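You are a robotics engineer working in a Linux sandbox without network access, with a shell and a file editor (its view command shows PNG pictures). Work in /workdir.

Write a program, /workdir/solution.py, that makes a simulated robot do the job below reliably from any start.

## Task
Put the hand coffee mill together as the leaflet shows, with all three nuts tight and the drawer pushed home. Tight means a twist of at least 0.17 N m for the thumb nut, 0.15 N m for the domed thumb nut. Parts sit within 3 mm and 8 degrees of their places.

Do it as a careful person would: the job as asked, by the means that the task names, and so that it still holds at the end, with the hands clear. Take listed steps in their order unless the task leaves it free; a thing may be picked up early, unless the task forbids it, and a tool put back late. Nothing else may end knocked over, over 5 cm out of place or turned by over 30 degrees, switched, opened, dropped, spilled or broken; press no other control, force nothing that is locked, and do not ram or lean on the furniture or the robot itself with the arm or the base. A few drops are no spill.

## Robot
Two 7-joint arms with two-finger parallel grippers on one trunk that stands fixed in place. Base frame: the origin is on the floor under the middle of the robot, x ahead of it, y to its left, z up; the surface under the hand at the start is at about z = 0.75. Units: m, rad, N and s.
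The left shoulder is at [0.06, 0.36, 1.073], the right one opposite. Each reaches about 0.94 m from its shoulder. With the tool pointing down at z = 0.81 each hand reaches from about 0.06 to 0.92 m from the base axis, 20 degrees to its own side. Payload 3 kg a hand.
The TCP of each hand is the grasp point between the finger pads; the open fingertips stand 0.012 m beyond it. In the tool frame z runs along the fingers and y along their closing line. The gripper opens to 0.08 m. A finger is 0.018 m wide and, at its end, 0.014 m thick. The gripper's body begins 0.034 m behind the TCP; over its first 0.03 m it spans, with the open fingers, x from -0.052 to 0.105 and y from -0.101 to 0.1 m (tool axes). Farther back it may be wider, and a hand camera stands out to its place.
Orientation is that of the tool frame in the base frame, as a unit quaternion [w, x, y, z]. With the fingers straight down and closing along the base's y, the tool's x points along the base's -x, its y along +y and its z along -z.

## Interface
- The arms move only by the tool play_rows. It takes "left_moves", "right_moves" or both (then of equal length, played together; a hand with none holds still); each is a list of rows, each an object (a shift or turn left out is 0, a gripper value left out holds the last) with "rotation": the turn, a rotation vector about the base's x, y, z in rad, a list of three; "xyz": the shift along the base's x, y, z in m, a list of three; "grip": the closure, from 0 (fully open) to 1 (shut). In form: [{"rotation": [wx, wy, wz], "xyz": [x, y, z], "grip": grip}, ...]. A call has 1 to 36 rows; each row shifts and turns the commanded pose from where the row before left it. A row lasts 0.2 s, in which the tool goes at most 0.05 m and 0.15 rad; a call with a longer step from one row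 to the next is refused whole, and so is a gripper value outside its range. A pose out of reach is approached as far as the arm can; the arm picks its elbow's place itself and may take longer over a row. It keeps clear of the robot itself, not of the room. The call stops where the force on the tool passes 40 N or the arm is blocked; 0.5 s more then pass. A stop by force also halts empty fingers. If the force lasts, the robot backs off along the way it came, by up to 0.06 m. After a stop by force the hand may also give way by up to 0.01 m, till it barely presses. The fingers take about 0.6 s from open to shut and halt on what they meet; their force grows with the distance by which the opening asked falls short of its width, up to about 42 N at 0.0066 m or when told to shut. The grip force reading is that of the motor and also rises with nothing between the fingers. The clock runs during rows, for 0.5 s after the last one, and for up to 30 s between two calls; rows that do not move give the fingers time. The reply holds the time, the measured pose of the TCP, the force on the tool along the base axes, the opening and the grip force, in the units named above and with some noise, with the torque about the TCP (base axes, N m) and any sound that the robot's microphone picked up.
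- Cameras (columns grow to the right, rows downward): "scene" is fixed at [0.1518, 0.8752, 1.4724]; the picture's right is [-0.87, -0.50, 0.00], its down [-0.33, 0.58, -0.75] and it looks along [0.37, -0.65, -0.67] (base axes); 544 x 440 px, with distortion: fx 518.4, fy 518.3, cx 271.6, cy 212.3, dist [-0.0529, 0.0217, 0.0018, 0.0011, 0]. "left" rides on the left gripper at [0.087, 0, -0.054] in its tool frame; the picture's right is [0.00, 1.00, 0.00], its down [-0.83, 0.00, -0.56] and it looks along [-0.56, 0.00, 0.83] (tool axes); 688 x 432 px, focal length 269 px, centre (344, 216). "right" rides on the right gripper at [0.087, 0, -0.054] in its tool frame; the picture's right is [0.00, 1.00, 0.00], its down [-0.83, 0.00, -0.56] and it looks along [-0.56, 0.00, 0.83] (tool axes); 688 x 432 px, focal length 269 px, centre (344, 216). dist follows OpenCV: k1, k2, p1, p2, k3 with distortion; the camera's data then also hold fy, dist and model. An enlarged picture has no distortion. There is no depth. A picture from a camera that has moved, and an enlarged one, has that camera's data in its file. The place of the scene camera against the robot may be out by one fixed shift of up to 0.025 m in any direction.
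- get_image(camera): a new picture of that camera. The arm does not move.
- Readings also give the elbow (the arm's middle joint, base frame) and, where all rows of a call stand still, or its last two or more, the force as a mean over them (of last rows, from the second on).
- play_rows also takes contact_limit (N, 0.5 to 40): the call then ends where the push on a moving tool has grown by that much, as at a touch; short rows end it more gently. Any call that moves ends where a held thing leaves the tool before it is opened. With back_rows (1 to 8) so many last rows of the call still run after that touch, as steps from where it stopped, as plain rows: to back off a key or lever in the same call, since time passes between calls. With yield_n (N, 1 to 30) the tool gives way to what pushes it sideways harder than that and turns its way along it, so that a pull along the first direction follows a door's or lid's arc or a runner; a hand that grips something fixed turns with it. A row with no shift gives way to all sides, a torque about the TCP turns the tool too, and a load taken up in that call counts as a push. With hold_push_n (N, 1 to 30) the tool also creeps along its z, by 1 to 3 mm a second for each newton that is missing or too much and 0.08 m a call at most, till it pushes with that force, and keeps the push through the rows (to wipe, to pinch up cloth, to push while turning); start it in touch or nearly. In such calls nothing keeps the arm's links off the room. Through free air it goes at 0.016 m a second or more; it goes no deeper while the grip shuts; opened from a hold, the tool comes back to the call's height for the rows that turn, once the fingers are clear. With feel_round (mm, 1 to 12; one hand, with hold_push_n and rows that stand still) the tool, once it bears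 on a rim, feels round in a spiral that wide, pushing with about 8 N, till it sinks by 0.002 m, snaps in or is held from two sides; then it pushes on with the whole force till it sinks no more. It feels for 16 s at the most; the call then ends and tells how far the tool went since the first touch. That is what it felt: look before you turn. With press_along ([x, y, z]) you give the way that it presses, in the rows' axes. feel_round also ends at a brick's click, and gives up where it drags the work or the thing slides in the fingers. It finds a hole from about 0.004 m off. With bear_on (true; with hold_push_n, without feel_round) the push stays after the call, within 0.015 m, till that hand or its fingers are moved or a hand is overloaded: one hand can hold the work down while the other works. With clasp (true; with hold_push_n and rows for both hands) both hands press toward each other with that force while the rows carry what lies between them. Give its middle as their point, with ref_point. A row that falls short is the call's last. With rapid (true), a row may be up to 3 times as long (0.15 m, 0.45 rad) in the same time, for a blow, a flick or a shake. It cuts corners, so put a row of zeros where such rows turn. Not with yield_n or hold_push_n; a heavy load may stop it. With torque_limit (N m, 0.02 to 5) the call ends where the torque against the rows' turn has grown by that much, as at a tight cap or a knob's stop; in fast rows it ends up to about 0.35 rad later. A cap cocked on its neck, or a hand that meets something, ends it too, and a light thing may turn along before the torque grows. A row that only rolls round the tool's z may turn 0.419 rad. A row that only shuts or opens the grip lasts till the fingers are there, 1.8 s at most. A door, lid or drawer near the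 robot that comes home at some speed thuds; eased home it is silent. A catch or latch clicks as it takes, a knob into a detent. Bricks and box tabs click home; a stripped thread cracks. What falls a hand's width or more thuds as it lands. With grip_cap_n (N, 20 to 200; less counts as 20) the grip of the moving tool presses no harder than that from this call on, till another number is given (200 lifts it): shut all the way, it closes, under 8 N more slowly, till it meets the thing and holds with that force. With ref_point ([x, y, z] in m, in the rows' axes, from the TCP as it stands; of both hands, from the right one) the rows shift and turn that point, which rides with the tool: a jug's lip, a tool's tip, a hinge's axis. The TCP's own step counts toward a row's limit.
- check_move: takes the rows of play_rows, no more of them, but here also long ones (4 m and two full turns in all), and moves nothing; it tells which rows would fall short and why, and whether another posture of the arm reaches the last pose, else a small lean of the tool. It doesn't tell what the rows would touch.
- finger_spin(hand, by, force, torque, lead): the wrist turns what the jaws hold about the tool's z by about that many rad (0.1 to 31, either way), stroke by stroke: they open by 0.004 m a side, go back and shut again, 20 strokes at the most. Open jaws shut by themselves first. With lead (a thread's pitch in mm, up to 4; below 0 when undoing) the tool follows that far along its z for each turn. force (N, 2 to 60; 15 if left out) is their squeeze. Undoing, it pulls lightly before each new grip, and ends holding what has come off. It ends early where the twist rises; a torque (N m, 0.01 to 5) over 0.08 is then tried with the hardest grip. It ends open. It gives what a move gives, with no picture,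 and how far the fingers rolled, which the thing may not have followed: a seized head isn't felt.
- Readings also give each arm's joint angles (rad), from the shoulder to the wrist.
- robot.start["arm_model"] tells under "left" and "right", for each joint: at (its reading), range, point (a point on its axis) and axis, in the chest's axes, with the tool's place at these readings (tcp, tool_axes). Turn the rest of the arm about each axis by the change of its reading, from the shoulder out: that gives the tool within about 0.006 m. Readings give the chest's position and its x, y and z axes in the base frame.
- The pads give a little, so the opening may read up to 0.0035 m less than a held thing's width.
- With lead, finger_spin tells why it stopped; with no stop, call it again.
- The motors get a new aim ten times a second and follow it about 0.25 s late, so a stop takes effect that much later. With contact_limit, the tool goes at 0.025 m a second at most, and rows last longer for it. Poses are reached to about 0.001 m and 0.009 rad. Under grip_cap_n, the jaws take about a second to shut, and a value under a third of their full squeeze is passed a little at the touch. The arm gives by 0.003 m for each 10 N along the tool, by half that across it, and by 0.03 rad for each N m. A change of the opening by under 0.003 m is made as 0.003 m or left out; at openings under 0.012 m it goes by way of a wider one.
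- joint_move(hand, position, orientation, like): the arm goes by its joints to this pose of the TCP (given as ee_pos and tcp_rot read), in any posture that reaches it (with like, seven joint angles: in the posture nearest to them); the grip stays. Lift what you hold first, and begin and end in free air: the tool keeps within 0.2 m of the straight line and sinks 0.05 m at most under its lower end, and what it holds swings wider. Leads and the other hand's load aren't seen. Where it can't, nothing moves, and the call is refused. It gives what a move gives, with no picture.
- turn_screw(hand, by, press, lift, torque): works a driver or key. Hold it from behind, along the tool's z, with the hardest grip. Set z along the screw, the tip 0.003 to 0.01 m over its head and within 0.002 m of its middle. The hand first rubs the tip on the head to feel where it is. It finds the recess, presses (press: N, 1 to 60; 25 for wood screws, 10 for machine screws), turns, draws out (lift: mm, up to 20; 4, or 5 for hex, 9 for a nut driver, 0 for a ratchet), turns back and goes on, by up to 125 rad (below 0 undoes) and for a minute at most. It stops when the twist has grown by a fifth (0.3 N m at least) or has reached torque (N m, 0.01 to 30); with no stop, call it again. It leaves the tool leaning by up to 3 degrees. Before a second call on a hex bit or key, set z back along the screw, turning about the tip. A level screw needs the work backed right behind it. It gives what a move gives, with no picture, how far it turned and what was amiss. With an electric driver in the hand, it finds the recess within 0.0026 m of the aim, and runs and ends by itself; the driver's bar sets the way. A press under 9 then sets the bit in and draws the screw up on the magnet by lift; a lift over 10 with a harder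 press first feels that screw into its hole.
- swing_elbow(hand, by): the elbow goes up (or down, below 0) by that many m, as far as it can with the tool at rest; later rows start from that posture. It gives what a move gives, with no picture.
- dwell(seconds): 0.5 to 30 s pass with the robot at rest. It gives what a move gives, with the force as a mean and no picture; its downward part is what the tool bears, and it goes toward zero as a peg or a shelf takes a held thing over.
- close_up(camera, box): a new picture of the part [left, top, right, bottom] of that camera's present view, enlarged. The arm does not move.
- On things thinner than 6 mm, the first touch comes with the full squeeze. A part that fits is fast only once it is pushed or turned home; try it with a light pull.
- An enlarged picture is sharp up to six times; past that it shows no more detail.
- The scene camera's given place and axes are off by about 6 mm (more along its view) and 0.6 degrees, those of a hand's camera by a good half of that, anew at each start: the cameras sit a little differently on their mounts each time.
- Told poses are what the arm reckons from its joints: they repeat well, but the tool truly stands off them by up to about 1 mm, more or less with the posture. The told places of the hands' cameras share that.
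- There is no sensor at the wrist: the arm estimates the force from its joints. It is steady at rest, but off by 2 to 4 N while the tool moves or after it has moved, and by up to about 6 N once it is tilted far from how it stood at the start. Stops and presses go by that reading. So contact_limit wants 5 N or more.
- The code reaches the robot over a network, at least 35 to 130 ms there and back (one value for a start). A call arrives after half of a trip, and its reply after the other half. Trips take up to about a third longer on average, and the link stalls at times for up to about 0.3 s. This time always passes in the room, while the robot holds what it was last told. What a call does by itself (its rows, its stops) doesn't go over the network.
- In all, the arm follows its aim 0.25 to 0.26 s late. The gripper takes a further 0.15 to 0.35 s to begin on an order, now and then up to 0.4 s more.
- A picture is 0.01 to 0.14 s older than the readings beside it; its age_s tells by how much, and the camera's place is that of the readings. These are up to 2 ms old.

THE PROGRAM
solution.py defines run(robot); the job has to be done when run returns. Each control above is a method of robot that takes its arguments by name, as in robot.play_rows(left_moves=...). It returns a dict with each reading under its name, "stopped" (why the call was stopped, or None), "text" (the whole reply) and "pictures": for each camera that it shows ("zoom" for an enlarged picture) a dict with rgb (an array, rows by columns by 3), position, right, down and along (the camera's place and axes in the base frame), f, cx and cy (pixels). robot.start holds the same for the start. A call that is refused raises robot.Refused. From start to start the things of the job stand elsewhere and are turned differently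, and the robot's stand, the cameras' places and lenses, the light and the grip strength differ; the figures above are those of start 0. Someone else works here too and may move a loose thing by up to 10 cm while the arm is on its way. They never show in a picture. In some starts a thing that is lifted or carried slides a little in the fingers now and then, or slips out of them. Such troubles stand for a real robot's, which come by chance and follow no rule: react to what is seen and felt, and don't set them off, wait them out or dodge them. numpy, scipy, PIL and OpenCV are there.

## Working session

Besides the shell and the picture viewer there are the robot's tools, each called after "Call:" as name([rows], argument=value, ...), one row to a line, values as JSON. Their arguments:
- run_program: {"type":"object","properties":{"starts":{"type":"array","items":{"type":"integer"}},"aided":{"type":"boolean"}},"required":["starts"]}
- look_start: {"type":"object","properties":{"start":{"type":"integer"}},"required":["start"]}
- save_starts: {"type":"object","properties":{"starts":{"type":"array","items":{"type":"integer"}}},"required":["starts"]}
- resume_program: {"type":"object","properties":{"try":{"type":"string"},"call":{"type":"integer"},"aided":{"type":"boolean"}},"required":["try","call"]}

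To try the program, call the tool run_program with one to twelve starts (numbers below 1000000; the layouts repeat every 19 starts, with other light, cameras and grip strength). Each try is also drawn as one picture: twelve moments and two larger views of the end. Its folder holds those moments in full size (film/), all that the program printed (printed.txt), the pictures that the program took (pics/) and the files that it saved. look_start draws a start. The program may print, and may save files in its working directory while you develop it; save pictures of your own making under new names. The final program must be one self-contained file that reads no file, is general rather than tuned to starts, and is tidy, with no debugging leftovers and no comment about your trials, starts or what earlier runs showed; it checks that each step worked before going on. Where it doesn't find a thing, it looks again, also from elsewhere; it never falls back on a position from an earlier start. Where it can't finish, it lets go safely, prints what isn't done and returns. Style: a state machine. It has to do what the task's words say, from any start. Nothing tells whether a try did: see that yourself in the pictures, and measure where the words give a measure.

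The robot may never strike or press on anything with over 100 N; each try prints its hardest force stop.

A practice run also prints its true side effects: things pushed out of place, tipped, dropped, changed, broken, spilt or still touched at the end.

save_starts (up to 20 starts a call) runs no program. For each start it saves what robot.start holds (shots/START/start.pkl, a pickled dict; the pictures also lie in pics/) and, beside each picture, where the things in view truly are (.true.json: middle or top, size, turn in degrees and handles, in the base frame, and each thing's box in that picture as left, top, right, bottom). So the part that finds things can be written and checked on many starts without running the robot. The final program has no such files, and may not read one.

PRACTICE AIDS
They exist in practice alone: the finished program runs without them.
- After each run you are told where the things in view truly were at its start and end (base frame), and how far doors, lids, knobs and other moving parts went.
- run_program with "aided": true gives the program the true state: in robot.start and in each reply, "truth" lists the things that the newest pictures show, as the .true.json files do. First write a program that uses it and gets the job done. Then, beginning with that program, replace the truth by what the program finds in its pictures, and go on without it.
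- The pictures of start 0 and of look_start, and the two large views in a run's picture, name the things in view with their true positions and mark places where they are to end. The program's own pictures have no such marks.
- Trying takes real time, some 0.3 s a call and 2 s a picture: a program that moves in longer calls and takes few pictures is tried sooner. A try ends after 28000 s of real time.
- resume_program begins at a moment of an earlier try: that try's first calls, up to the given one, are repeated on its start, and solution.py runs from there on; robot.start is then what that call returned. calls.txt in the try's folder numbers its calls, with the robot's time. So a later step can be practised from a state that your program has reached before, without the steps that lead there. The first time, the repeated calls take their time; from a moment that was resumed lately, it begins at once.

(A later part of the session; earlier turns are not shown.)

```bash
cd /workdir && cat dev/g_crew.py
```

```text
# --------------------------------------------------------------------------- getting about and looking

PARKING = {"left": stance((0.35, 0.55, 1.15), 0), "right": stance((0.35, -0.45, 1.15), 0)}
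# Where the left camera looks down on the table from: its place, and the hand's heading and lean.
STATIONS = [*(((0.5, y, 1.2), 0, 0.46) for y in (0.55, 0.27, 0)),
            *(((0.75, y, 1.2), 0.9 * y - 3.1, 0.6) for y in (0, 0.28, 0.56))]
TABLE_TOP = np.array([[0.2, -0.3], [1.0, 0.85]])

# How far a pose may be out along and about the base's axes, by what is known of it.
LYING = (0.005, 0.005, 0.001, 0.003, 0.003, 0.08)
ANYHOW = (0.003, 0.003, 0.003, 0.04, 0.04, 0.04)
ON_AXIS = (0.0004, 0.0004, 0.003, 0.01, 0.01, 0.04)
MOUNT = (0.004, 0.004, 0.004, 0.006, 0.006, 0.006)
DISTINCT = 0.24                 # see distinctness
GLIMPSED, SEEN = 0.3, 0.45      # the share of its edges by which a part counts as found from afar, and close by


class NoWay(Setback):
    """An arm cannot get to where it was to go."""


def upright(frame):
    return pose((*frame[:2, 3], TABLE), yaw=yaw_of(frame))


def distinctness(shape, views, frame):
    """How much better the views bear out a shape at a frame than just beside it; one view alone counts for less."""
    beside = [support(laid([shape], views, shifted(frame, 5 * MM * level(angle)))) for angle in (0.4, 2.5, 4.6)]
    showing = sum(view.shows(carry(frame, shape.points[::9])).mean() > 0.3 for view in views)
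    return (support(laid([shape], views, frame)) - np.mean(beside)) * min(showing / 2, 1)


def tint_factor(part, views, frame, white):
    """How well the colour at a frame suits a part, from 0 to 1, in the view where it does so best."""
    if part.tint is None:
        return 1
    tints = [tint for tint in (view.tint(part.shape, frame, white) for view in views) if tint is not None]
    return max((math.exp(-(np.linalg.norm(tint - part.tint) / 0.45) ** 4) for tint in tints), default=0)


class Crew:
    """The two arms at the bench: how they get about, and how they find and measure the parts."""

    def __init__(self, robot):
        self.bench = Bench(Arm(robot, "left"), Arm(robot, "right"))
        self.hold = None
        self.opening, self.square, self.ears = opening_shape(), square_shape(), ears_shape()

    def other(self, arm):
        return self.bench.right if arm is self.bench.left else self.bench.left

    # ---- getting about

    def travel(self, arm, goal, opening=None):
        """Takes an arm over everything to a goal; if it cannot simply follow, it changes its posture high up."""
        hold = self.hold if self.hold and self.hold.arm is arm else None
        other = self.other(arm)
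        cloud = np.vstack([self.bench.cloud(hold and hold.part), other.cloud(other.tool, other.joints, other.opening)])

        def aloft(tool):
            out = (tool[:3, 3] - arm.pivots[0]) * (1, 1, 0)
            return pose(arm.pivots[0] + unit(out) * np.clip(np.linalg.norm(out), 0.42, 0.55) + Z * 0.04, tool[:3, :3])

        width = max(arm.opening, opening or 0)
        way = self.bench.route(arm, goal, width, cloud, hold)
        joints = arm.solve(aloft(goal)) if way is None else None
        if joints is not None:
            arm.follow(self.bench.path(arm.tool, aloft(arm.tool), 0, width, cloud, hold))
            if arm.tool[2, 3] > TABLE + 0.33:
                arm.swing_to(aloft(goal), joints)
                way = self.bench.route(arm, goal, width, cloud, hold)
        if way is None:
            raise NoWay(f"the {arm.side} arm finds no way")
        arm.follow(way, opening)
        arm.raise_elbow()
        if apart(arm.tool, goal) > 8 * MM:
            raise NoWay(f"the {arm.side} arm fell short")

    def park(self, arm):
        if apart(arm.tool, PARKING[arm.side]) > 0.02:
            self.travel(arm, PARKING[arm.side])

    def call_in(self, arm):
        """Makes an arm ready for close work."""
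        self.park(self.other(arm))
        if not arm.calibrated:
            self.calibrate(arm, self.circle_case(arm), [self.bench.case.frame])

    # ---- pictures

    def screened(self, view):
        view.screens[1:] = [(part.shape, part.frame) for part in self.bench.seen()]
        return view

    def look(self, arm, part=None, margin=9 * MM):
        """A view from where the hand is, enlarged round a part if one is given."""
        if self.hold:
            self.hold.part.frame = self.hold.arm.tool @ inverse(self.hold.grip)
        return self.screened(arm.look(part and part.corners(margin)))

    def look_from(self, arm, tools, part=None):
        """A view from the first of these tool poses that the arm gets to; None if there is none."""
        for tool in islice(tools, 3):
            with suppress(NoWay):
                self.travel(arm, tool, SPAN)
                return self.look(arm, part, 15 * MM)
        return None

    def tour(self, steps):
        """For each station, the views from these steps beside it."""
        arm, groups = self.bench.left, []
        self.park(self.bench.right)
        for place, heading, lean in STATIONS:
            tool = stance((0, 0, 0), heading, lean)
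            tool = shifted(tool, place - (tool @ CAMERA)[:3, 3])
            groups.append([self.look_from(arm, [shifted(tool, step)]) for step in steps])
        return [group for group in groups if all(group)]

    # ---- the case

    def circle_case(self, arm):
        """Close views of the case from each side that the arm can reach."""
        case, views = self.bench.case, []
        bearing = arm.bearing(case.frame[:3, 3])
        asides = sorted(wrap(yaw_of(case.frame) - bearing + k * math.pi / 2 - 0.7 * arm.handed) for k in range(4))
        for aside in asides[::int(arm.handed)]:
            heading = bearing + aside + 0.7 * arm.handed
            tools = self.bench.viewpoints(arm, carry(case.frame, Z * 0.07), 0.11, heading, (-0.3, 0, 0.3))
            views.append(self.look_from(arm, tools, case))
        return [view for view in views if view]

    def calibrate(self, arm, views, guesses, reach=0.012):
        """Works out together how a camera sits on its hand and where the case stands, near one of some guesses."""
        case = self.bench.case

        def fit(guess):
            def place(numbers):
                frame, mount = nudged(guess, numbers[:6]), nudged(arm.mount, numbers[6:])
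                return [(view, case.shape, inverse(view.told @ mount) @ frame) for view in views]

            numbers, met = adjust(place, np.zeros(12), (0.01, 0.01, 0.0005, 0.001, 0.001, 0.05, *MOUNT), reach)
            return met, nudged(guess, numbers[:6]), nudged(arm.mount, numbers[6:])

        fits = [fit(upright(guess)) for guess in guesses if len(views) > 1]
        met, frame, mount = max(fits, key=lambda entry: entry[0], default=(0, None, None))
        if met < GLIMPSED:
            case.known = False
            raise Setback("the case is not to be seen")
        arm.mount, arm.calibrated = mount, True
        self.bench.note(case, frame)
        for view in views:
            view.camera = view.told @ mount

    def orient_case(self, views):
        """Of the case's four sides, finds the one with the drawer's opening."""
        case = self.bench.case
        frames = [case.frame @ pose(yaw=k * math.pi / 2) for k in range(4)]
        tops = [support(laid([case.shape], views, frame)) for frame in frames[:2]]
        fronts = frames[int(np.argmax(tops))::2]
        self.bench.note(case, max(fronts, key=lambda frame: (matches(laid([self.opening], views, frame)) - 0.3).sum()))

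    def sight_case(self, arm):
        """Measures the case afresh from where the hand is."""
        case = self.bench.case
        view = self.look(arm, case)
        guess = shifted(upright(case.frame), Z * np.clip(case.frame[2, 3] - TABLE, -1.5 * MM, 1.5 * MM))
        for reach in (3 * MM, 12 * MM):
            frame, met = locate([case.shape, self.opening], [view], guess, LYING, reach)
            if met > SEEN:
                self.bench.place_case(frame)
                return
        case.known = False
        raise Setback("the case is not where it was seen")

    def sight_square(self, arm):
        """Measures where the spindle's upper end stands, and how its square is turned."""
        spindle = self.bench.spindle
        guess = pose(carry(self.bench.case.frame @ spindle.entry, Z * SQUARE * MM), yaw=yaw_of(spindle.frame))
        view = self.screened(arm.look(guess[:3, 3] + 0.018 * np.vstack([np.eye(3), -np.eye(3)])))
        view.screens = [screen for screen in view.screens if screen[0] is not spindle.shape]
        fits = [locate([self.square], [view], guess @ pose(yaw=yaw), (0.002, 0.002, 0.0003, 0, 0, 0.3), 4 * MM)
                for yaw in np.radians((0, 22, 45, 67))]
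        frame, met = max(fits, key=lambda fit: fit[1])
        spindle.frame = (frame if met > GLIMPSED else guess) @ pose(-Z * SQUARE * MM)

    # ---- the other parts

    def fit(self, part, views, guess, leeway, reach):
        """Locates a part. The lugs alone show how the ring burr is turned, so they are looked for all round."""
        frame, met = locate([part.shape], views, guess, leeway, reach)
        if part is self.bench.ring:
            turns = [frame @ pose(yaw=k * math.pi / 144) for k in range(-3, 141)]
            scores = [(matches(laid([self.ears], views, one), 0.3 * MM) - 0.3).sum() for one in turns]
            if max(scores) > max(*scores[:7], 0) + 10:
                return locate([part.shape], views, turns[np.argmax(scores)], leeway, reach)
        return frame, met

    def sight(self, arm, part, leeway, reaches=(4 * MM, 10 * MM)):
        """Measures a part afresh from where the hand is."""
        view = self.look(arm, part)
        for reach in reaches:
            frame, met = self.fit(part, [view], part.frame, np.array(leeway) * reach / reaches[0], reach)
            if met > SEEN:
                part.frame = frame
                return True
        return False

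    def gauge(self):
        """Measures how the held part sits between the fingers."""
        arm, part = self.hold.arm, self.hold.part
        if not self.sight(arm, part, ANYHOW):
            raise Setback(f"the {part.name} does not sit in the fingers as it should")
        self.hold = self.hold._replace(grip=inverse(part.frame) @ arm.tool)

    def spot(self, part, views, places, most=8):
        """Where views from afar may show a part, as (score, frame), the likeliest first.

        Each place is a way of lying, the height of a surface and an area on it.
        """
        def rated(score, frame, seen_in):
            return score * tint_factor(part, seen_in, frame, self.bench.left.white), frame

        def free(frame):
            solid = carry(frame, part.shape.cloud[::7])
            taller = self.bench.fixed[self.bench.fixed[:, 2] > solid[:, 2].max() + 0.06]
            return ((taken.query(solid[solid[:, 2] > solid[:, 2].min() + 3 * MM])[0] < 3 * MM).mean() < 0.04
                    and (np.linalg.norm((taller - part.middle(frame))[:, :2], axis=1) > 8 * MM).all())

        taken = cKDTree(np.vstack([np.zeros((1, 3)), *(one.cloud for one in self.bench.seen())]))
        found = [rated(*entry, [view]) for view in map(self.screened, views) for place in places
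                 for entry in scan(view, *place)]
        frames = []
        for _, frame in sorted(found, key=lambda entry: -entry[0]):
            if free(frame) and not any(apart(frame, one) < 8 * MM and np.allclose(frame, one, atol=0.3) for one in frames):
                frames.append(frame)
            if len(frames) == most:
                break
        fits = [locate([part.shape], views, frame, LYING, 6 * MM)[0] for frame in frames]
        return sorted((rated(distinctness(part.shape, views, frame), frame, views) for frame in fits),
                      key=lambda entry: -entry[0])

    def examine(self, part, frame):
        """Looks closely, from two sides, whether a part lies at a frame, and takes note of it if so."""
        target, radius = part.middle(frame), np.ptp(part.shape.bounds, axis=0).max() / 2
        part.frame = frame
        for arm in self.bench.arms:
            headings = arm.bearing(target) + np.array([0.7, -0.9]) * -arm.handed
            stands = [list(islice(self.bench.viewpoints(arm, target, radius, one, (0, 0.3)), 2)) for one in headings]
            if all(stands):
                self.call_in(arm)
                views = [view for view in (self.look_from(arm, tools, part) for tools in stands) if view]
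                frame, met = self.fit(part, views, frame, (0.006, 0.006, 0.002, 0.05, 0.05, 0.2), 8 * MM)
                if met * tint_factor(part, views, frame, arm.white) > SEEN:
                    self.bench.note(part, frame)
                break
        return part.known

    def confirm(self, part, spots):
        return any(self.examine(part, frame) for score, frame in spots[:3] if score > DISTINCT / 2)

    def search(self, part, views, area):
        """Looks for a part in these views, lying in any way on the table or on the case."""
        case = self.bench.case
        places = [(rest, TABLE, area) for rest in part.rests]
        if np.ptp(part.shape.bounds, axis=0).max() < 0.13:
            places += [(rest, TABLE + LID * MM, case.frame[:2, 3] + [[-0.096], [0.096]]) for rest in part.rests]
        return self.confirm(part, self.spot(part, views, places, 14))

    def search_near(self, part):
        """Looks for a part round the place where it was last."""
        arm, last = self.bench.left, np.array([*part.middle()[:2], TABLE])
        self.call_in(arm)
        views = []
        for aside, lean in ((0.6, 0.45), (-2.4, 0.6)):
            tool = stance((0, 0, 0), arm.bearing(last) + aside, lean)
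            tools = (shifted(tool, last + Z * 0.36 - back * level(arm.bearing(last)) - (tool @ CAMERA)[:3, 3])
                     for back in np.arange(0, 0.3, 0.04))
            views.append(self.look_from(arm, (one for one in tools if self.bench.ease(arm, [one], SPAN, self.bench.cloud()))))
        return self.search(part, [view for view in views if view], last[:2] + [[-0.216], [0.216]])

    def find_case(self, far):
        """Finds the case in views from the stations, then measures it, and the camera, with close ones."""
        arm, case = self.bench.left, self.bench.case
        mill = [part for part in self.bench.parts if part.mounted]
        for part in mill:
            part.known = False
        spots = self.spot(case, far, [(case.rests[0], TABLE, TABLE_TOP)], 5)
        for part in mill:
            part.known = True
        self.calibrate(arm, far, [frame for _, frame in spots[:4]])
        self.orient_case(far)
        views = far + self.circle_case(arm)
        self.calibrate(arm, views, [case.frame], 6 * MM)
        self.orient_case(views)

    def find_bottles(self, views):
        """Their smooth sides show poorly in a relief, so they are looked for by their shape."""
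        bottle, found = Part("bottle", bottle_shape(), 4, None, []), self.bench.bottles
        found.clear()
        for score, frame in self.spot(bottle, views, [(bottle.rests[0], TABLE, TABLE_TOP)], 14):
            if score > DISTINCT / 2 and all(apart(frame, other.frame) > 0.045 for other in found):
                found.append(replace(bottle, shape=bottle_shape(), frame=frame, known=True))

    def survey(self):
        """Finds the parts, the largest first, and the relief of everything else on the table."""
        bench, groups = self.bench, self.tour((0 * X, -0.07 * X, 0.07 * Y))
        firsts = [group[0] for group in groups]
        self.find_case(firsts)
        self.find_bottles(firsts)
        for view in (view for group in groups for view in group):
            view.camera = view.told @ bench.left.mount
        points = np.vstack([relief(group) for group in groups])
        bench.raise_skyline(points)
        for part in (bench.drawer, bench.hopper, bench.crank, bench.ring, bench.spindle, bench.collar, *bench.nuts,
                     bench.dome):
            spots = self.spot(part, firsts, [(part.rests[0], TABLE, TABLE_TOP)])
            if spots and spots[0][0] > DISTINCT:
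                bench.note(part, spots[0][1])
            elif not self.confirm(part, spots):
                part.frame = None
        bench.raise_skyline(points)
```

```bash
cd /workdir && cat dev/h_job.py
```

```text
# --------------------------------------------------------------------------- the job

TIGHT = 0.2                 # the twist, in N m, that each nut has to withstand
HOME = 1.5 * MM             # how near to its seat a nut has to be seen
SETBACKS_A_STEP, MOVES_A_STEP = 10, 16
TIME_ALLOWED = 4000         # s
# Where a part that will not go in is tried next, sideways from where it seems to belong, in mm.
NUDGES = [(0, 0), (0, 0), (0, 0.8), (0, -0.8), (0.8, 0), (-0.8, 0), (0, 1.6), (0, -1.6)]


class State(Enum):
    SURVEY = auto()         # find the parts and the obstacles
    PLAN = auto()           # choose what to do next
    FIND = auto()           # look for a part whose place is not known
    GRASP = auto()
    CARRY = auto()
    SEAT = auto()           # put the held part into its place on the mill
    CHECK = auto()          # see that it sits there
    SET_DOWN = auto()       # put the held part on the table
    TIGHTEN = auto()
    PUSH = auto()           # push the drawer home
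    RECOVER = auto()        # get free after a setback
    LEAVE = auto()          # take the hands clear and tell what is not done
    END = auto()


class Job:
    """The state machine. Each state is a method that returns the next one, or raises a setback."""

    def __init__(self, robot):
        self.crew = Crew(robot)
        self.bench = self.crew.bench
        self.step = self.bench.case         # the first part of the leaflet that is not done
        self.move = None
        self.ways_out = {}                  # for a hand in a tight place, the pose that frees it
        self.setbacks, self.moves = Counter(), Counter()
        self.surveyed = False

    def run(self):
        state = State.SURVEY
        while state is not State.END:
            try:
                state = getattr(self, state.name.lower())()
            except Setback as setback:
                print(f"{self.step.name}: {setback}")
                self.setbacks[self.step] += 1
                if isinstance(setback, Dropped):
                    self.lose_hold()
                state = State.RECOVER if self.setbacks[self.step] < SETBACKS_A_STEP + 4 else State.LEAVE

    def lose_hold(self):
        hold, self.crew.hold = self.crew.hold, None
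        if hold:
            hold.part.frame, hold.part.known = hold.arm.tool @ inverse(hold.grip), False

    def come_out(self):
        while self.ways_out:
            arm, tool = self.ways_out.popitem()
            arm.go(tool)

    # ---- choosing and finding

    def survey(self):
        self.crew.survey()
        self.surveyed = True
        return State.PLAN

    def missing(self):
        """A part that has to be found before going on."""
        return next((part for part in self.bench.parts
                     if not part.known and (part is self.step or part.frame is not None)), None)

    def plan(self):
        bench = self.bench
        if all(part.done for part in bench.parts):
            return State.LEAVE
        part = self.step = next(part for part in bench.parts if not part.done)
        clock = max(arm.reading["t"] for arm in bench.arms)
        if self.setbacks[part] >= SETBACKS_A_STEP or self.moves[part] >= MOVES_A_STEP or clock > TIME_ALLOWED:
            return State.LEAVE
        if not self.surveyed:
            return State.SURVEY
        if self.missing():
            return State.FIND
        if part.mounted:
            return State.PUSH if part is bench.drawer else State.TIGHTEN
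        self.moves[part] += 1
        if part is bench.case:
            self.move = None if self.moves[part] > 5 or bench.workable(part.frame) else bench.relocation()
            part.done = self.move is None
            return State.PLAN if part.done else State.GRASP
        self.move = next(filter(None, bench.moves(part)), None)
        if self.move is None:
            part.known, part.spoilt = False, ()
            raise Setback("no hand can get at it")
        return State.GRASP

    def find(self):
        crew, part = self.crew, self.missing()
        if part is self.bench.case:
            crew.find_case([view for view, in crew.tour([0 * X])])
        elif not (part.frame is not None and crew.search_near(part)):
            step = 0.05 * level(2.4 * self.setbacks[self.step])
            if not crew.search(part, [view for view, in crew.tour([step])], TABLE_TOP):
                part.frame = None
                raise Setback(f"the {part.name} is nowhere to be seen")
        return State.PLAN

    # ---- taking and placing

    def grasp(self):
        crew, hold = self.crew, self.move.hold
        arm, part, before = hold.arm, hold.part, hold.part.frame
        crew.call_in(arm)
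        part.spoilt += (part.frame @ hold.grip,)
        crew.travel(arm, shifted(part.frame @ hold.grip, Z * HOVER), min(hold.width + TO_TAKE, SPAN))
        lying = lowest(part.shape, part.frame) < TABLE + 3 * MM and tilt_of(part.frame) < 0.1
        part.known = crew.sight(arm, part, LYING if lying else ANYHOW)
        if not part.known or apart(part.frame, before) > 5 * MM or np.linalg.norm(turn_between(part.frame, before)) > 0.2:
            part.spoilt = part.spoilt[:-1]
            return State.PLAN
        tool = part.frame @ hold.grip
        self.ways_out[arm] = shifted(tool, Z * HOVER)
        arm.go(shifted(tool, Z * 18 * MM))
        if arm.feel(tool) > 2 * MM:
            raise Setback(f"the fingers met something on the way down to the {part.name}")
        arm.settle(tool)
        arm.grip(0)
        if not hold.width - 4 * MM < arm.opening < hold.width + 2 * MM:
            arm.grip(min(hold.width + TO_TAKE, SPAN))
            part.known = False
            raise Setback(f"the fingers did not close on the {part.name} as they should")
        crew.hold, part.spoilt = hold._replace(grip=inverse(part.frame) @ arm.tool), ()
        self.ways_out.clear()
        arm.shift(Z * (8 * MM if part is self.bench.case else RISE))
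        crew.gauge()
        return State.CARRY

    def carry(self):
        hold, goal = self.crew.hold, self.move.goal
        if not self.move.fitting:
            self.crew.travel(hold.arm, shifted(goal @ hold.grip, Z * 14 * MM))
            return State.SET_DOWN
        if apart(hold.grip, self.move.hold.grip) > 2 * MM or not np.allclose(hold.grip, self.move.hold.grip, atol=0.08):
            goal = self.bench.landing(hold, self.bench.cloud(hold.part), {})[1]
        if goal is None:
            raise Setback(f"the {hold.part.name} has turned in the fingers")
        self.crew.travel(hold.arm, shifted(goal @ hold.grip, self.bench.way(hold.part) * hold.part.gates[0] * MM))
        return State.SEAT

    def aim(self, gate):
        """The tool pose that puts the held part at its entry, from fresh measures of both."""
        crew, bench = self.crew, self.bench
        arm, part = crew.hold.arm, crew.hold.part
        crew.gauge()
        crew.sight_case(arm)
        over_spindle = part.entry[2, 3] + gate * MM * part.way[2] > 0.13
        if over_spindle:
            crew.sight_square(arm)
        entry = min(bench.entries(part), key=lambda entry: np.linalg.norm(turn_between(part.frame, entry)))
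        if part.reversible and part.frame[2, 2] < 0 or np.linalg.norm(turn_between(part.frame, entry)) > 0.85:
            raise Setback(f"the {part.name} has turned in the fingers")
        if over_spindle:
            entry[:2, 3] = bench.spindle.frame[:2, 3]
        return entry @ crew.hold.grip

    def seat(self):
        crew = self.crew
        arm, part = crew.hold.arm, crew.hold.part
        way = self.bench.way(part)
        self.ways_out[arm] = arm.tool
        for gate, end in zip(part.gates, (*part.gates[1:], -1.0 * part.way[2])):
            for nudge in NUDGES:
                tool = self.aim(gate)
                if apart(arm.tool, shifted(tool, way * gate * MM)) > 3 * MM:
                    arm.go(shifted(tool, way * gate * MM))
                    tool = self.aim(gate)
                sideways = np.array([nudge[0] * tool[:3, 1], nudge[1] * np.cross(way, tool[:3, 1])]).sum(0)
                tool = shifted(tool, sideways * MM)
                arm.settle(shifted(tool, way * gate * MM))
                if arm.feel(shifted(tool, way * end * MM)) < (2 - min(end, 0)) * MM:
                    break
                arm.go(shifted(tool, way * gate * MM))
            else:
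                raise Setback(f"the {part.name} will not go in")
        part.frame, part.mounted = arm.tool @ inverse(crew.hold.grip), True
        width, crew.hold = crew.hold.width, None
        self.ways_out.clear()
        arm.grip(width + TO_LET_GO)
        arm.shift(Z * RISE)
        arm.shift(way * max(part.gates[0] * MM - RISE, RISE))
        return State.CHECK

    def place_of(self, arm, part, leeway):
        """A mounted part's pose in the case's axes, from fresh measures of both; None if it is not to be seen."""
        self.crew.sight_case(arm)
        return inverse(self.bench.case.frame) @ part.frame if self.crew.sight(arm, part, leeway) else None

    def check(self):
        arm, part = self.move.hold.arm, self.step
        place = self.place_of(arm, part, (0.001, 0.001, 0.002, 0.03, 0.03, 0.04))
        if place is None or apart(place, part.entry) > 3 * MM or tilt_of(place) > 0.12:
            part.mounted, part.known = False, place is not None
            raise Setback(f"the {part.name} does not sit in its place")
        part.frame = self.bench.case.frame @ pose(part.entry[:3, 3], yaw=yaw_of(place))
        part.done = not part.rest_of_way
        return State.PLAN

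    def set_down(self):
        crew = self.crew
        arm, part = crew.hold.arm, crew.hold.part
        seen = crew.sight(arm, part, ANYHOW)
        grip = inverse(part.frame) @ arm.tool
        if seen and np.linalg.norm(turn_between(part.frame, self.move.goal)) < 0.25:
            arm.settle(shifted(self.move.goal @ grip, Z * 10 * MM))
        arm.feel(shifted(arm.tool, Z * (TABLE - 1 * MM - lowest(part.shape, arm.tool @ inverse(grip)))))
        part.frame, width, crew.hold = arm.tool @ inverse(grip), crew.hold.width, None
        arm.grip(min(width + TO_LET_GO, SPAN))
        arm.shift(Z * HOVER)
        part.known = tilt_of(part.frame) < 0.3
        if part.known:
            part.frame = upright(part.frame)
            part.known = crew.sight(arm, part, LYING)
        return State.PLAN

    # ---- screwing and pushing

    def over_nut(self, nut, heading):
        """The tool pose that grips a nut on its thread, and how far the nut has yet to go down."""
        crew, bench = self.crew, self.bench
        crew.sight_case(bench.left)
        axis = carry(bench.case.frame, nut.entry[:3, 3])
        nut.frame = pose((*axis[:2], nut.frame[2, 3]))
        if not crew.sight(bench.left, nut, ON_AXIS):
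            nut.mounted = nut.known = False
            raise Setback(f"the {nut.name} is not on its thread")
        return bench.screw_tool(nut, nut.frame[:3, 3], heading), nut.frame[2, 3] - axis[2] + nut.rest_of_way * MM

    def run_down(self, nut, heading, sweep):
        """Screws a nut on till it has come home and the fingers slip on it, then tries whether it is tight."""
        arm = self.bench.left
        tool, gap = self.over_nut(nut, heading)
        arm.go(shifted(tool, Z * 14 * MM))
        if arm.feel(tool) > 2 * MM:
            raise Setback(f"the fingers met something on the way down to the {nut.name}")
        stroke, gaps = arm.stroke_rows(sweep, nut.pinches[0].width * MM, SCREW_OPENING), [gap]
        while len(gaps) < 7 or gaps[-7] - gaps[-1] > 1 * MM:
            arm.settle(tool)
            arm.play(stroke * (36 // len(stroke)))
            tool, gap = self.over_nut(nut, heading)
            gaps.append(gap)
            if max(gaps[-3:]) < HOME:
                arm.settle(tool)
                tight = arm.withstands(TIGHT)
                arm.go(tool)
                if tight:
                    return
        raise Setback(f"the {nut.name} does not go home")

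    def turn_crank(self, heading, sweep):
        """Turns the crank, by its tight nut, to the side where the leaflet shows it."""
        bench, arm = self.bench, self.bench.left
        for _ in range(12):
            ahead = wrap(yaw_of(bench.crank.frame) - yaw_of(bench.case.frame) - 3.06) + 3.06
            if ahead < 0.06:
                return
            angle = min(ahead, sweep)
            arm.settle(self.over_nut(bench.dome, heading)[0])
            arm.play(arm.stroke_rows(angle, bench.dome.pinches[0].width * MM, SCREW_OPENING))
            bench.crank.frame = bench.crank.frame @ pose(yaw=-angle)
            if angle == ahead:
                self.crew.sight(arm, bench.crank, (0.0005, 0.0005, 0.001, 0.01, 0.01, 0.15), (10 * MM,))

    def tighten(self):
        crew, bench, nut = self.crew, self.bench, self.step
        left, right = bench.arms
        if nut is bench.dome:
            brake = bench.brake(bench.cloud(nut, bench.crank), yaw_of(bench.crank.frame))
            if brake is None:
                raise Setback("there is no room to stop the crank")
            stop, side, heading, sweep = brake
            crew.park(left)
            crew.travel(right, stop @ pose(-Z * STAND_OFF), 0)
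            self.ways_out[right] = right.tool
            right.go(stop)
        else:
            heading, sweep = bench.window(nut, bench.cloud(nut))
            if sweep < 0.3:
                raise Setback("there is no room to turn it")
            crew.call_in(left)
        crew.travel(left, shifted(bench.screw_tool(nut, nut.frame[:3, 3], heading), Z * HOVER), SCREW_OPENING)
        self.ways_out[left] = left.tool
        self.run_down(nut, heading, sweep)
        nut.done = True
        if nut is bench.dome:
            bench.crank.frame = pose(bench.crank.frame[:3, 3], yaw=side + 0.3)
            right.go(self.ways_out.pop(right))
            crew.sight(left, bench.crank, (0.0005, 0.0005, 0.001, 0.01, 0.01, 0.15), (14 * MM,))
            self.turn_crank(heading, sweep)
        self.come_out()
        return State.PLAN

    def push(self):
        crew, bench, drawer = self.crew, self.bench, self.bench.drawer
        home = drawer.entry[1, 3] + drawer.rest_of_way * MM
        pusher = bench.pusher(bench.cloud(drawer))
        if pusher is None:
            raise Setback("there is no room to push it")
        arm, way = pusher[0], bench.way(drawer)
        crew.call_in(arm)
        grip = inverse(bench.case.frame) @ pusher[1]
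        crew.travel(arm, shifted(bench.case.frame @ grip, way * (drawer.rest_of_way + 12) * MM), 0)
        self.ways_out[arm] = arm.tool
        for beyond in (1, 3, 6, None):
            place = self.place_of(arm, drawer, (0.003, 0.003, 0.002, 0.02, 0.02, 0.02))
            if place is not None and place[1, 3] > home - 1 * MM:
                drawer.done = True
                self.come_out()
                return State.PLAN
            if beyond:
                tool = bench.case.frame @ grip
                arm.feel(shifted(tool, -way * beyond * MM), 20)
                arm.go(shifted(tool, way * 25 * MM))
                drawer.frame = bench.case.frame @ shifted(drawer.entry, Y * drawer.rest_of_way * MM)
        raise Setback("the drawer does not go home")

    # ---- getting free

    def recover(self):
        crew, bench = self.crew, self.bench
        if crew.hold and crew.hold.arm.opening < 0.4 * crew.hold.width:
            self.lose_hold()
        self.come_out()
        hold = crew.hold
        if hold is None:
            return State.PLAN
        cloud = np.vstack([bench.cloud(hold.part), bench.case.cloud[:0 if hold.part is bench.case else None]])
        here = hold.part.middle(hold.arm.tool @ inverse(hold.grip))
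        spots = [here[:2], *bench.free_spots(here, cloud)]
        for goal, _ in bench.set_downs(hold, spots, cloud, heading_of(hold.arm.tool)):
            self.move = Move(hold, goal, False)
            return State.CARRY
        self.move = Move(hold, hold.arm.tool @ inverse(hold.grip), False)
        return State.SET_DOWN

    def leave(self):
        hold, self.crew.hold = self.crew.hold, None
        for arm in self.bench.arms:
            with suppress(Setback):
                if hold and hold.arm is arm:
                    arm.feel(shifted(arm.tool, Z * (TABLE + 15 * MM - arm.tool[2, 3])))
                    arm.grip(min(arm.opening + TO_TAKE, SPAN))
                self.crew.park(arm)
        undone = [part.name for part in self.bench.parts if not part.done]
        print(f"Not done: {', '.join(undone)}." if undone else "The mill is put together.")
        return State.END


def run(robot):
    Job(robot).run()
```

```bash
cd /workdir && cat dev/b_fit.py dev/e_find.py
```

```text
# --------------------------------------------------------------------------- pictures and fitting

class View:
    """A picture, the place of its camera, and the things known to stand in front of it."""

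    def __init__(self, picture, mount=None):
        self.rgb = picture["rgb"]
        self.f = picture["f"]
        self.centre = np.array([picture["cx"], picture["cy"]]) - 0.5
        axes = np.array([picture["right"], picture["down"], picture["along"]]).T
        self.told = pose(picture["position"], Rotation.from_matrix(axes).as_matrix())
        self.camera = self.told if mount is None else self.told @ mount
        self.screens = []
        self._reduced = {}

    def reduced(self, n):
        """The picture, its dark parts lifted, halved n times."""
        if n not in self._reduced:
            image = np.sqrt(self.rgb.astype(np.float32) / 255)
            if n:
                image = cv2.resize(image, None, fx=0.5 ** n, fy=0.5 ** n, interpolation=cv2.INTER_AREA)
            self._reduced[n] = cv2.GaussianBlur(image, (0, 0), 0.7)
        return self._reduced[n]

    def pixels(self, seen):
        """Where points that are given in the camera's axes lie in the picture."""
        return self.centre + self.f * seen[..., :2] / np.maximum(seen[..., 2:], 1e-3)

    def project(self, points):
        return self.pixels(carry(inverse(self.camera), points))

    def inside(self, pixels, margin=3):
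        size = np.array(self.rgb.shape[1::-1])
        return ((pixels > margin) & (pixels < size - 1 - margin)).all(-1)

    def shows(self, points, own=None):
        """Which of these points lie in the picture and behind none of its screens but their own."""
        shown = self.inside(self.project(points))
        for shape, frame in self.screens:
            if shape is not own:
                back = inverse(frame)
                shown[shown] = ~shape.hides(carry(back, points[shown]), carry(back, self.camera[:3, 3]))
        return shown

    @cached_property
    def unmasked(self):
        """Where the picture is not covered by the hand, which is its first screen."""
        mask = np.ones(self.rgb.shape[:2], np.uint8)
        shape, frame = self.screens[0]
        for box in shape.boxes:
            corners = carry(inverse(self.camera) @ frame, list(product(*box.T)))
            cv2.fillConvexPoly(mask, cv2.convexHull(self.pixels(corners).clip(-9999, 9999).astype(np.int32)), 0)
        return cv2.erode(mask, np.ones((15, 15)))

    @property
    def white(self):
        """The colour of the brighter part of the picture, to measure tints against."""
        colours = self.rgb[self.unmasked > 0][::7].astype(float)
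        return np.median(colours[colours.sum(1) > np.percentile(colours.sum(1), 60)], 0)

    def tint(self, shape, frame, white):
        """The logarithms of red and of blue over green on a shape; None if too little of it shows."""
        points = shape.cloud[::len(shape.cloud) // 200 + 1]
        points = carry(frame, points[~shape.hides(points, carry(inverse(frame), self.camera[:3, 3]))])
        points = points[self.shows(points, shape)]
        if len(points) < 10:
            return None
        red, green, blue = np.log((255 * np.median(self.sample(self.project(points)), 0) ** 2 + 3) / white)
        return np.array([red - green, blue - green])

    def sample(self, pixels, n=0):
        grid = ((pixels + 0.5) * 0.5 ** n - 0.5).astype(np.float32)
        flat = grid.reshape(len(grid), -1, 2)
        values = cv2.remap(self.reduced(n), flat, None, cv2.INTER_LINEAR, borderMode=cv2.BORDER_REPLICATE)
        return values.reshape(grid.shape[:-1] + (3,))


class Trace:
    """A shape's edge points in one view, and the picture's edges that run near each of them."""

    FAINT = 0.005

    def __init__(self, view, shape, relative, reach):
        self.view = view
        points, tangents = shape.edges(inverse(relative)[:3, 3])
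        ways = view.pixels(carry(relative, points + tangents * 0.1 * MM)) - view.pixels(carry(relative, points))
        size = view.f * MM / np.maximum(carry(relative, points)[:, 2], 1e-3)
        keep = view.shows(carry(view.camera @ relative, points), shape)
        keep &= np.linalg.norm(ways, axis=1) > 0.03 * size
        self.points, self.size, ways = points[keep], size[keep] / MM, unit(ways[keep])
        self.normals = ways[:, ::-1] * [1, -1]
        self.pixels = view.pixels(carry(relative, self.points))
        self.offsets, self.weights, self.grain = np.zeros((0, 1)), np.zeros((0, 1)), 1
        if len(self.points):
            self._search(ways, reach * np.median(self.size))

    def _search(self, ways, reach):
        n = int(np.clip(math.ceil(math.log2(max(reach, 1) / 12)), 0, 3))
        self.grain = 2 ** n
        span = int(reach / self.grain) + 4
        across = np.arange(-span, span + 1)[None, :, None, None] * self.normals[:, None, None]
        along = np.arange(-2, 3)[None, None, :, None] * ways[:, None, None]
        strip = self.view.sample(self.pixels[:, None, None] + (across + along) * self.grain, n).mean(2)
        slope = np.linalg.norm(strip[:, 2:] - strip[:, :-2], axis=2) / 2
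        left, mid, right = slope[:, :-2], slope[:, 1:-1], slope[:, 2:]
        peaks = np.where((mid > left) & (mid >= right), mid, 0)
        fine = 0.5 * (left - right) / np.minimum(left - 2 * mid + right, -1e-9)
        best = np.argsort(-peaks, axis=1)[:, :4]
        peaks = np.take_along_axis(peaks, best, 1)
        self.offsets = (best - span + 2 + np.take_along_axis(np.clip(fine, -1, 1), best, 1)) * self.grain
        self.weights = peaks ** 2 / (peaks ** 2 + (2 * self.FAINT) ** 2) * np.sqrt(peaks / (peaks[:, :1] + 1e-9))

    def moved(self, relative):
        return ((self.view.pixels(carry(relative, self.points)) - self.pixels) * self.normals).sum(1)

    def likeness(self, moved, width):
        """For each point and each edge near it, how well they agree; and the width used, in pixels."""
        width = np.hypot(width * self.size, 0.6 * self.grain)[:, None]
        return self.weights * np.exp(-0.5 * ((self.offsets - moved[:, None]) / width) ** 2), width[:, 0]


def adjust(place, start, leeway, reach):
    """Finds the numbers that lay shapes best onto the edges in their views.

    place(numbers) lists (view, shape, the shape's pose in the camera's axes); leeway tells how far each
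    number is expected to stray from its start. Returns the numbers and the share of edges that were met.
    """
    start, leeway = np.array(start, float), np.array(leeway, float)
    free = np.flatnonzero(leeway)
    numbers, fine = start.copy(), 0.12 * MM
    stages = [reach * 0.4 ** k for k in range(8) if reach * 0.4 ** k > 1.1 * MM] + [0.8 * MM, 0.5 * MM]
    for stage in stages:
        traces = [Trace(view, shape, relative, stage) for view, shape, relative in place(numbers)]
        slopes = []
        for i in free:
            tried = place(numbers + 1e-5 * (np.arange(len(numbers)) == i))
            slopes.append(np.concatenate([t.moved(r) for t, (_, _, r) in zip(traces, tried)]) / 1e-5)
        slopes = np.array(slopes).reshape(len(free), -1).T
        ends = np.cumsum([len(t.points) for t in traces])[:-1]
        step, pull = np.zeros(len(free)), 20 / leeway[free] ** 2
        for width in np.geomspace(0.5 * stage, max(0.2 * stage, fine), 6):
            aims, trust = [], []
            for trace, moved in zip(traces, np.split(slopes @ step, ends)):
                likeness, pixels = trace.likeness(moved, width)
                total = likeness.sum(1)
                aims.append((likeness * trace.offsets).sum(1) / np.maximum(total, 1e-9))
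                trust.append(total / (total + 0.15) / pixels ** 2)
            aims, trust = np.concatenate(aims), np.concatenate(trust)
            step = np.linalg.solve(slopes.T @ (slopes * trust[:, None]) + np.diag(pull),
                                   slopes.T @ (trust * aims) - pull * (numbers - start)[free])
        numbers[free] += step
    return numbers, support(place(numbers))


def matches(placed, width=0.2 * MM):
    """For each edge point that should be in sight, how well its picture bears it out, from 0 to 1."""
    traces = [Trace(view, shape, relative, 3 * width) for view, shape, relative in placed]
    return np.concatenate([t.likeness(np.zeros(len(t.points)), width)[0].max(1) for t in traces])


def support(placed):
    met = matches(placed)
    return met.sum() / max(len(met), 20)


def laid(shapes, views, frame):
    return [(view, shape, inverse(view.camera) @ frame) for view in views for shape in shapes]


def locate(shapes, views, guess, leeway, reach):
    """The pose near a guess that some shapes share, and the share of their edges that the views show there.

    The leeway lists how far the guess may be out along and about the base's axes.
    """
    step, met = adjust(lambda step: laid(shapes, views, nudged(guess, step)), np.zeros(6), leeway, reach)
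    return nudged(guess, step), met


# --------------------------------------------------------------------------- searching pictures

CELL = 2 * MM               # the grain of a bird's-eye map
TILE = 24                   # cells that share one template
WAYS = 8                    # edge directions that are told apart


class Rest:
    """One way in which a shape can lie on a level surface, and how it then looks from each side."""

    def __init__(self, shape, up, symmetry):
        self.shape, self.up = shape, up
        tipped = Rotation.align_vectors([Z], [up])[0].as_matrix()
        cloud = shape.cloud @ tipped.T
        low, high = cloud.min(0), cloud.max(0)
        self.frame = pose(-np.array([*(low + high)[:2] / 2, low[2]]), tipped)
        self.radius = np.linalg.norm(carry(self.frame, shape.cloud)[:, :2], axis=1).max()
        period = 2 * math.pi / (symmetry if abs(up[2]) > 0.99 else 1)
        count = math.ceil(period * self.radius / (3.5 * CELL))
        self.yaws = np.arange(count) * period / count
        self.height = np.median(carry(self.frame, shape.points)[:, 2])
        self._looks = {}

    def look(self, slant, side):
        """Some of the edge points, with their directions, as seen at this slant from this side."""
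        key = (min(round(slant / 0.25), 4), round(side / (math.pi / 8)) % 16)
        if key not in self._looks:
            eye = turn(Z * key[1] * math.pi / 8) @ turn(Y * max(0.25 * key[0], 0.05)) @ Z * 0.45
            points, tangents = self.shape.edges(carry(inverse(self.frame), eye))
            some = np.linspace(0, len(points) - 1, 56).astype(int)
            self._looks[key] = carry(self.frame, points[some]), tangents[some] @ self.frame[:3, :3].T
        return self._looks[key]


def stable_ups(shape, symmetry):
    """The directions, in the shape's axes, that point up when it lies at rest; its own z comes first."""
    faces, middle = ConvexHull(shape.cloud).equations, shape.cloud.mean(0)
    heights = -(faces[:, :3] @ middle + faces[:, 3])
    spins = [turn(Z * k * 2 * math.pi / symmetry) for k in range(symmetry)]
    ups = [Z]
    for i in np.argsort(heights):
        up = -faces[i, :3]
        new = max((spin @ up) @ other for spin in spins for other in ups) < math.cos(0.3)
        if new and (faces[:, :3] @ (middle - up * heights[i]) + faces[:, 3]).max() < 0.02 * MM:
            ups.append(up)
    return ups


def edge_map(view, height, corner, size):
    """A bird's-eye map of the plane at a height that tells, for each direction, where edges run that way."""
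    xs, ys = (corner[i] + CELL * np.arange(size[i]) for i in (0, 1))
    pixels = view.project(np.stack([*np.meshgrid(xs, ys, indexing="ij"), np.full(size, height)], -1))
    image = view.sample(pixels, int(np.clip(math.log2(CELL * view.f / (view.camera[2, 3] - height)), 0, 3)))
    dx, dy = (cv2.Sobel(image, -1, *order, scale=1 / 8) for order in ((0, 1), (1, 0)))
    xx, xy, yy = (dx * dx).sum(2), (dx * dy).sum(2), (dy * dy).sum(2)
    shown = view.inside(pixels) & (cv2.remap(view.unmasked, pixels.astype(np.float32), None, cv2.INTER_NEAREST) > 0)
    strength = shown * (xx + yy) / (xx + yy + 0.012 ** 2)
    layers = []
    for angle in np.arange(WAYS) * math.pi / WAYS:
        c, s = math.cos(angle), math.sin(angle)
        share = (s * s * xx - 2 * s * c * xy + c * c * yy) / (xx + yy + 1e-12)
        layer = (strength * share ** 5).astype(np.float32)
        layers.append((layer + 2 * cv2.dilate(layer, np.ones((3, 3)))) / 3)
    return (100 * (layers - 0.8 * np.mean(layers, 0))).astype(np.int8)


def scan(view, rest, surface, area, most=8):
    """The likeliest poses, with their scores, of a shape that lies in this way within an area (low, high)."""
    height, eye = surface + rest.height, view.camera[:3, 3]
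    pad = int(rest.radius / CELL) + 50
    tiles = np.ceil((area[1] - area[0]) / (TILE * CELL)).astype(int)
    corner = area[0] - pad * CELL
    edges = edge_map(view, height, corner, tuple(tiles * TILE + 2 * pad))
    windows = np.lib.stride_tricks.sliding_window_view(edges, (TILE, TILE), (1, 2))
    spins = np.array([turn(Z * yaw) for yaw in rest.yaws])
    found = []
    for tile in np.ndindex(*tiles):
        middle = np.array([*area[0] + (np.array(tile) + 0.5) * TILE * CELL, surface])
        if not view.inside(view.project(middle + Z * rest.height), -20):
            continue
        sight = eye - middle
        slant, side = math.acos(unit(sight)[2]), math.atan2(sight[1], sight[0])
        looks = np.array([rest.look(slant, side - yaw) for yaw in rest.yaws]) @ spins.transpose(0, 2, 1)[:, None]
        rays = np.stack([looks[:, 0], looks[:, 0] + looks[:, 1] * MM]) - sight
        spots = eye[:2] + rays[..., :2] * (height - eye[2]) / rays[..., 2:]
        run = spots[1] - spots[0]
        way = np.round(np.arctan2(run[..., 1], run[..., 0]) * WAYS / math.pi).astype(int) % WAYS
        cells = np.clip(np.round((spots[0] - corner) / CELL - TILE / 2), 0, np.array(windows.shape[1:3]) - 1).astype(int)
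        scores = windows[way, cells[..., 0], cells[..., 1]].sum(1, dtype=np.int16)
        k, *cell = np.unravel_index(scores.argmax(), scores.shape)
        place = middle + np.array([*(np.array(cell) - TILE / 2) * CELL, 0])
        found.append((scores.max() / (100 * way.shape[1]), pose(place, spins[k]) @ rest.frame, place))
    best = []
    for entry in sorted(found, key=lambda entry: -entry[0]):
        if len(best) < most and all(np.linalg.norm(entry[2] - other[2]) > 10 * MM for other in best):
            best.append(entry)
    return [entry[:2] for entry in best]


def relief(views):
    """Points on whatever stands above the table, from pictures taken a little apart at one height."""
    def local_mean(values):
        return cv2.blur(values, (5, 5))

    first = views[0]
    images = [view.reduced(0) / cv2.GaussianBlur(view.reduced(0) + 0.02, (0, 0), 5) for view in views]
    images = [image * view.unmasked[..., None] for view, image in zip(views, images)]
    power = local_mean(((images[0] - local_mean(images[0])) ** 2).sum(2)) + 1e-3
    lens = np.array([[first.f, 0, first.centre[0]], [0, first.f, first.centre[1]], [0, 0, 1]])
    rays, eye = first.camera[:3, :3] @ np.linalg.inv(lens), first.camera[:3, 3]
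    drops = 1 / np.arange(1 / (eye[2] - TABLE + 0.03), 1 / (eye[2] - TABLE - 0.28), 0.035)

    def warped(view, image, drop):
        warp = lens @ view.camera[:3, :3].T @ (rays - np.outer(eye - view.camera[:3, 3], rays[2]) / drop)
        return cv2.warpPerspective(image, warp, power.shape[::-1], flags=cv2.WARP_INVERSE_MAP | cv2.INTER_LINEAR)

    costs = np.zeros((len(drops), *power.shape), np.uint8)
    for layer, drop in zip(costs, drops):
        misfit = sum((warped(view, image, drop) - images[0]) ** 2 for view, image in zip(views[1:], images[1:]))
        layer[:] = np.minimum(60 * local_mean(cv2.transform(misfit, np.ones((1, 3)))) / power, 255)
    open_below = cv2.erode(np.min([warped(view, view.unmasked, eye[2] - TABLE) for view in views], 0), np.ones((5, 5)))
    best, least = costs.argmin(0), costs.min(0)
    for near in range(-4, 5):
        np.put_along_axis(costs, np.clip(best + near, 0, len(drops) - 1)[None], 255, 0)
    sure = (costs.min(0) > 2.0 * least + 6) & (least < 60) & (open_below > 0)
    best = cv2.filterSpeckles(np.where(sure, best, -9).astype(np.int16), -9, 50, 1)[0]
    rows, columns = np.nonzero(best >= 0)
    pixels = np.stack([columns, rows, np.ones(len(rows))], 1)
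    nearness, flat = 1 / drops[best[rows, columns]], 1 / (eye[2] - TABLE)
    bias = np.zeros(3)
    for band in (0.1, 0.06, 0.04, 0.03):
        table = np.abs(nearness - flat - pixels @ bias) < band
        bias = np.linalg.lstsq(pixels[table], nearness[table] - flat, rcond=None)[0]
    ways = pixels @ rays.T
    points = eye - ways / (ways[:, 2] * (nearness - pixels @ bias))[:, None]
    return points[points[:, 2] > TABLE + 0.011]


def skyline(points):
    """A cloud over the tops and down the sides of whatever the points lie on."""
    gap, low, size = 6 * MM, np.array([0.1, -0.7]), (170, 280)
    cells = np.round((points[:, :2] - low) / gap).astype(int)
    within = ((cells >= 0) & (cells < size)).all(1)
    tops, counts = np.zeros(size, np.float32), np.zeros(size)
    np.maximum.at(tops, tuple(cells[within].T), points[within, 2] - TABLE)
    np.add.at(counts, tuple(cells[within].T), 1)
    tops = cv2.morphologyEx(tops * (counts > 5), cv2.MORPH_CLOSE, np.ones((7, 7)))
    count, islands = cv2.connectedComponents(cv2.dilate((tops > 0).astype(np.uint8), np.ones((3, 3))))
    tops[np.bincount(islands[tops > 0], minlength=count)[islands] < 12] = 0
    summits = (tops > 0.07) & (tops > cv2.dilate(tops, np.ones((11, 11))) - 0.015)
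    tops[summits] += 0.035              # a clear top, such as a bottle's neck, does not show in the pictures
    feet, cloud = cv2.erode(tops, np.ones((3, 3))), []
    for under in np.arange(0, 0.34, 2 * gap):
        cells = np.argwhere((tops > 0) & (tops - under >= feet))
        cloud.append(np.column_stack([low + gap * cells, TABLE + tops[tuple(cells.T)] - under]))
    return np.vstack(cloud)
```

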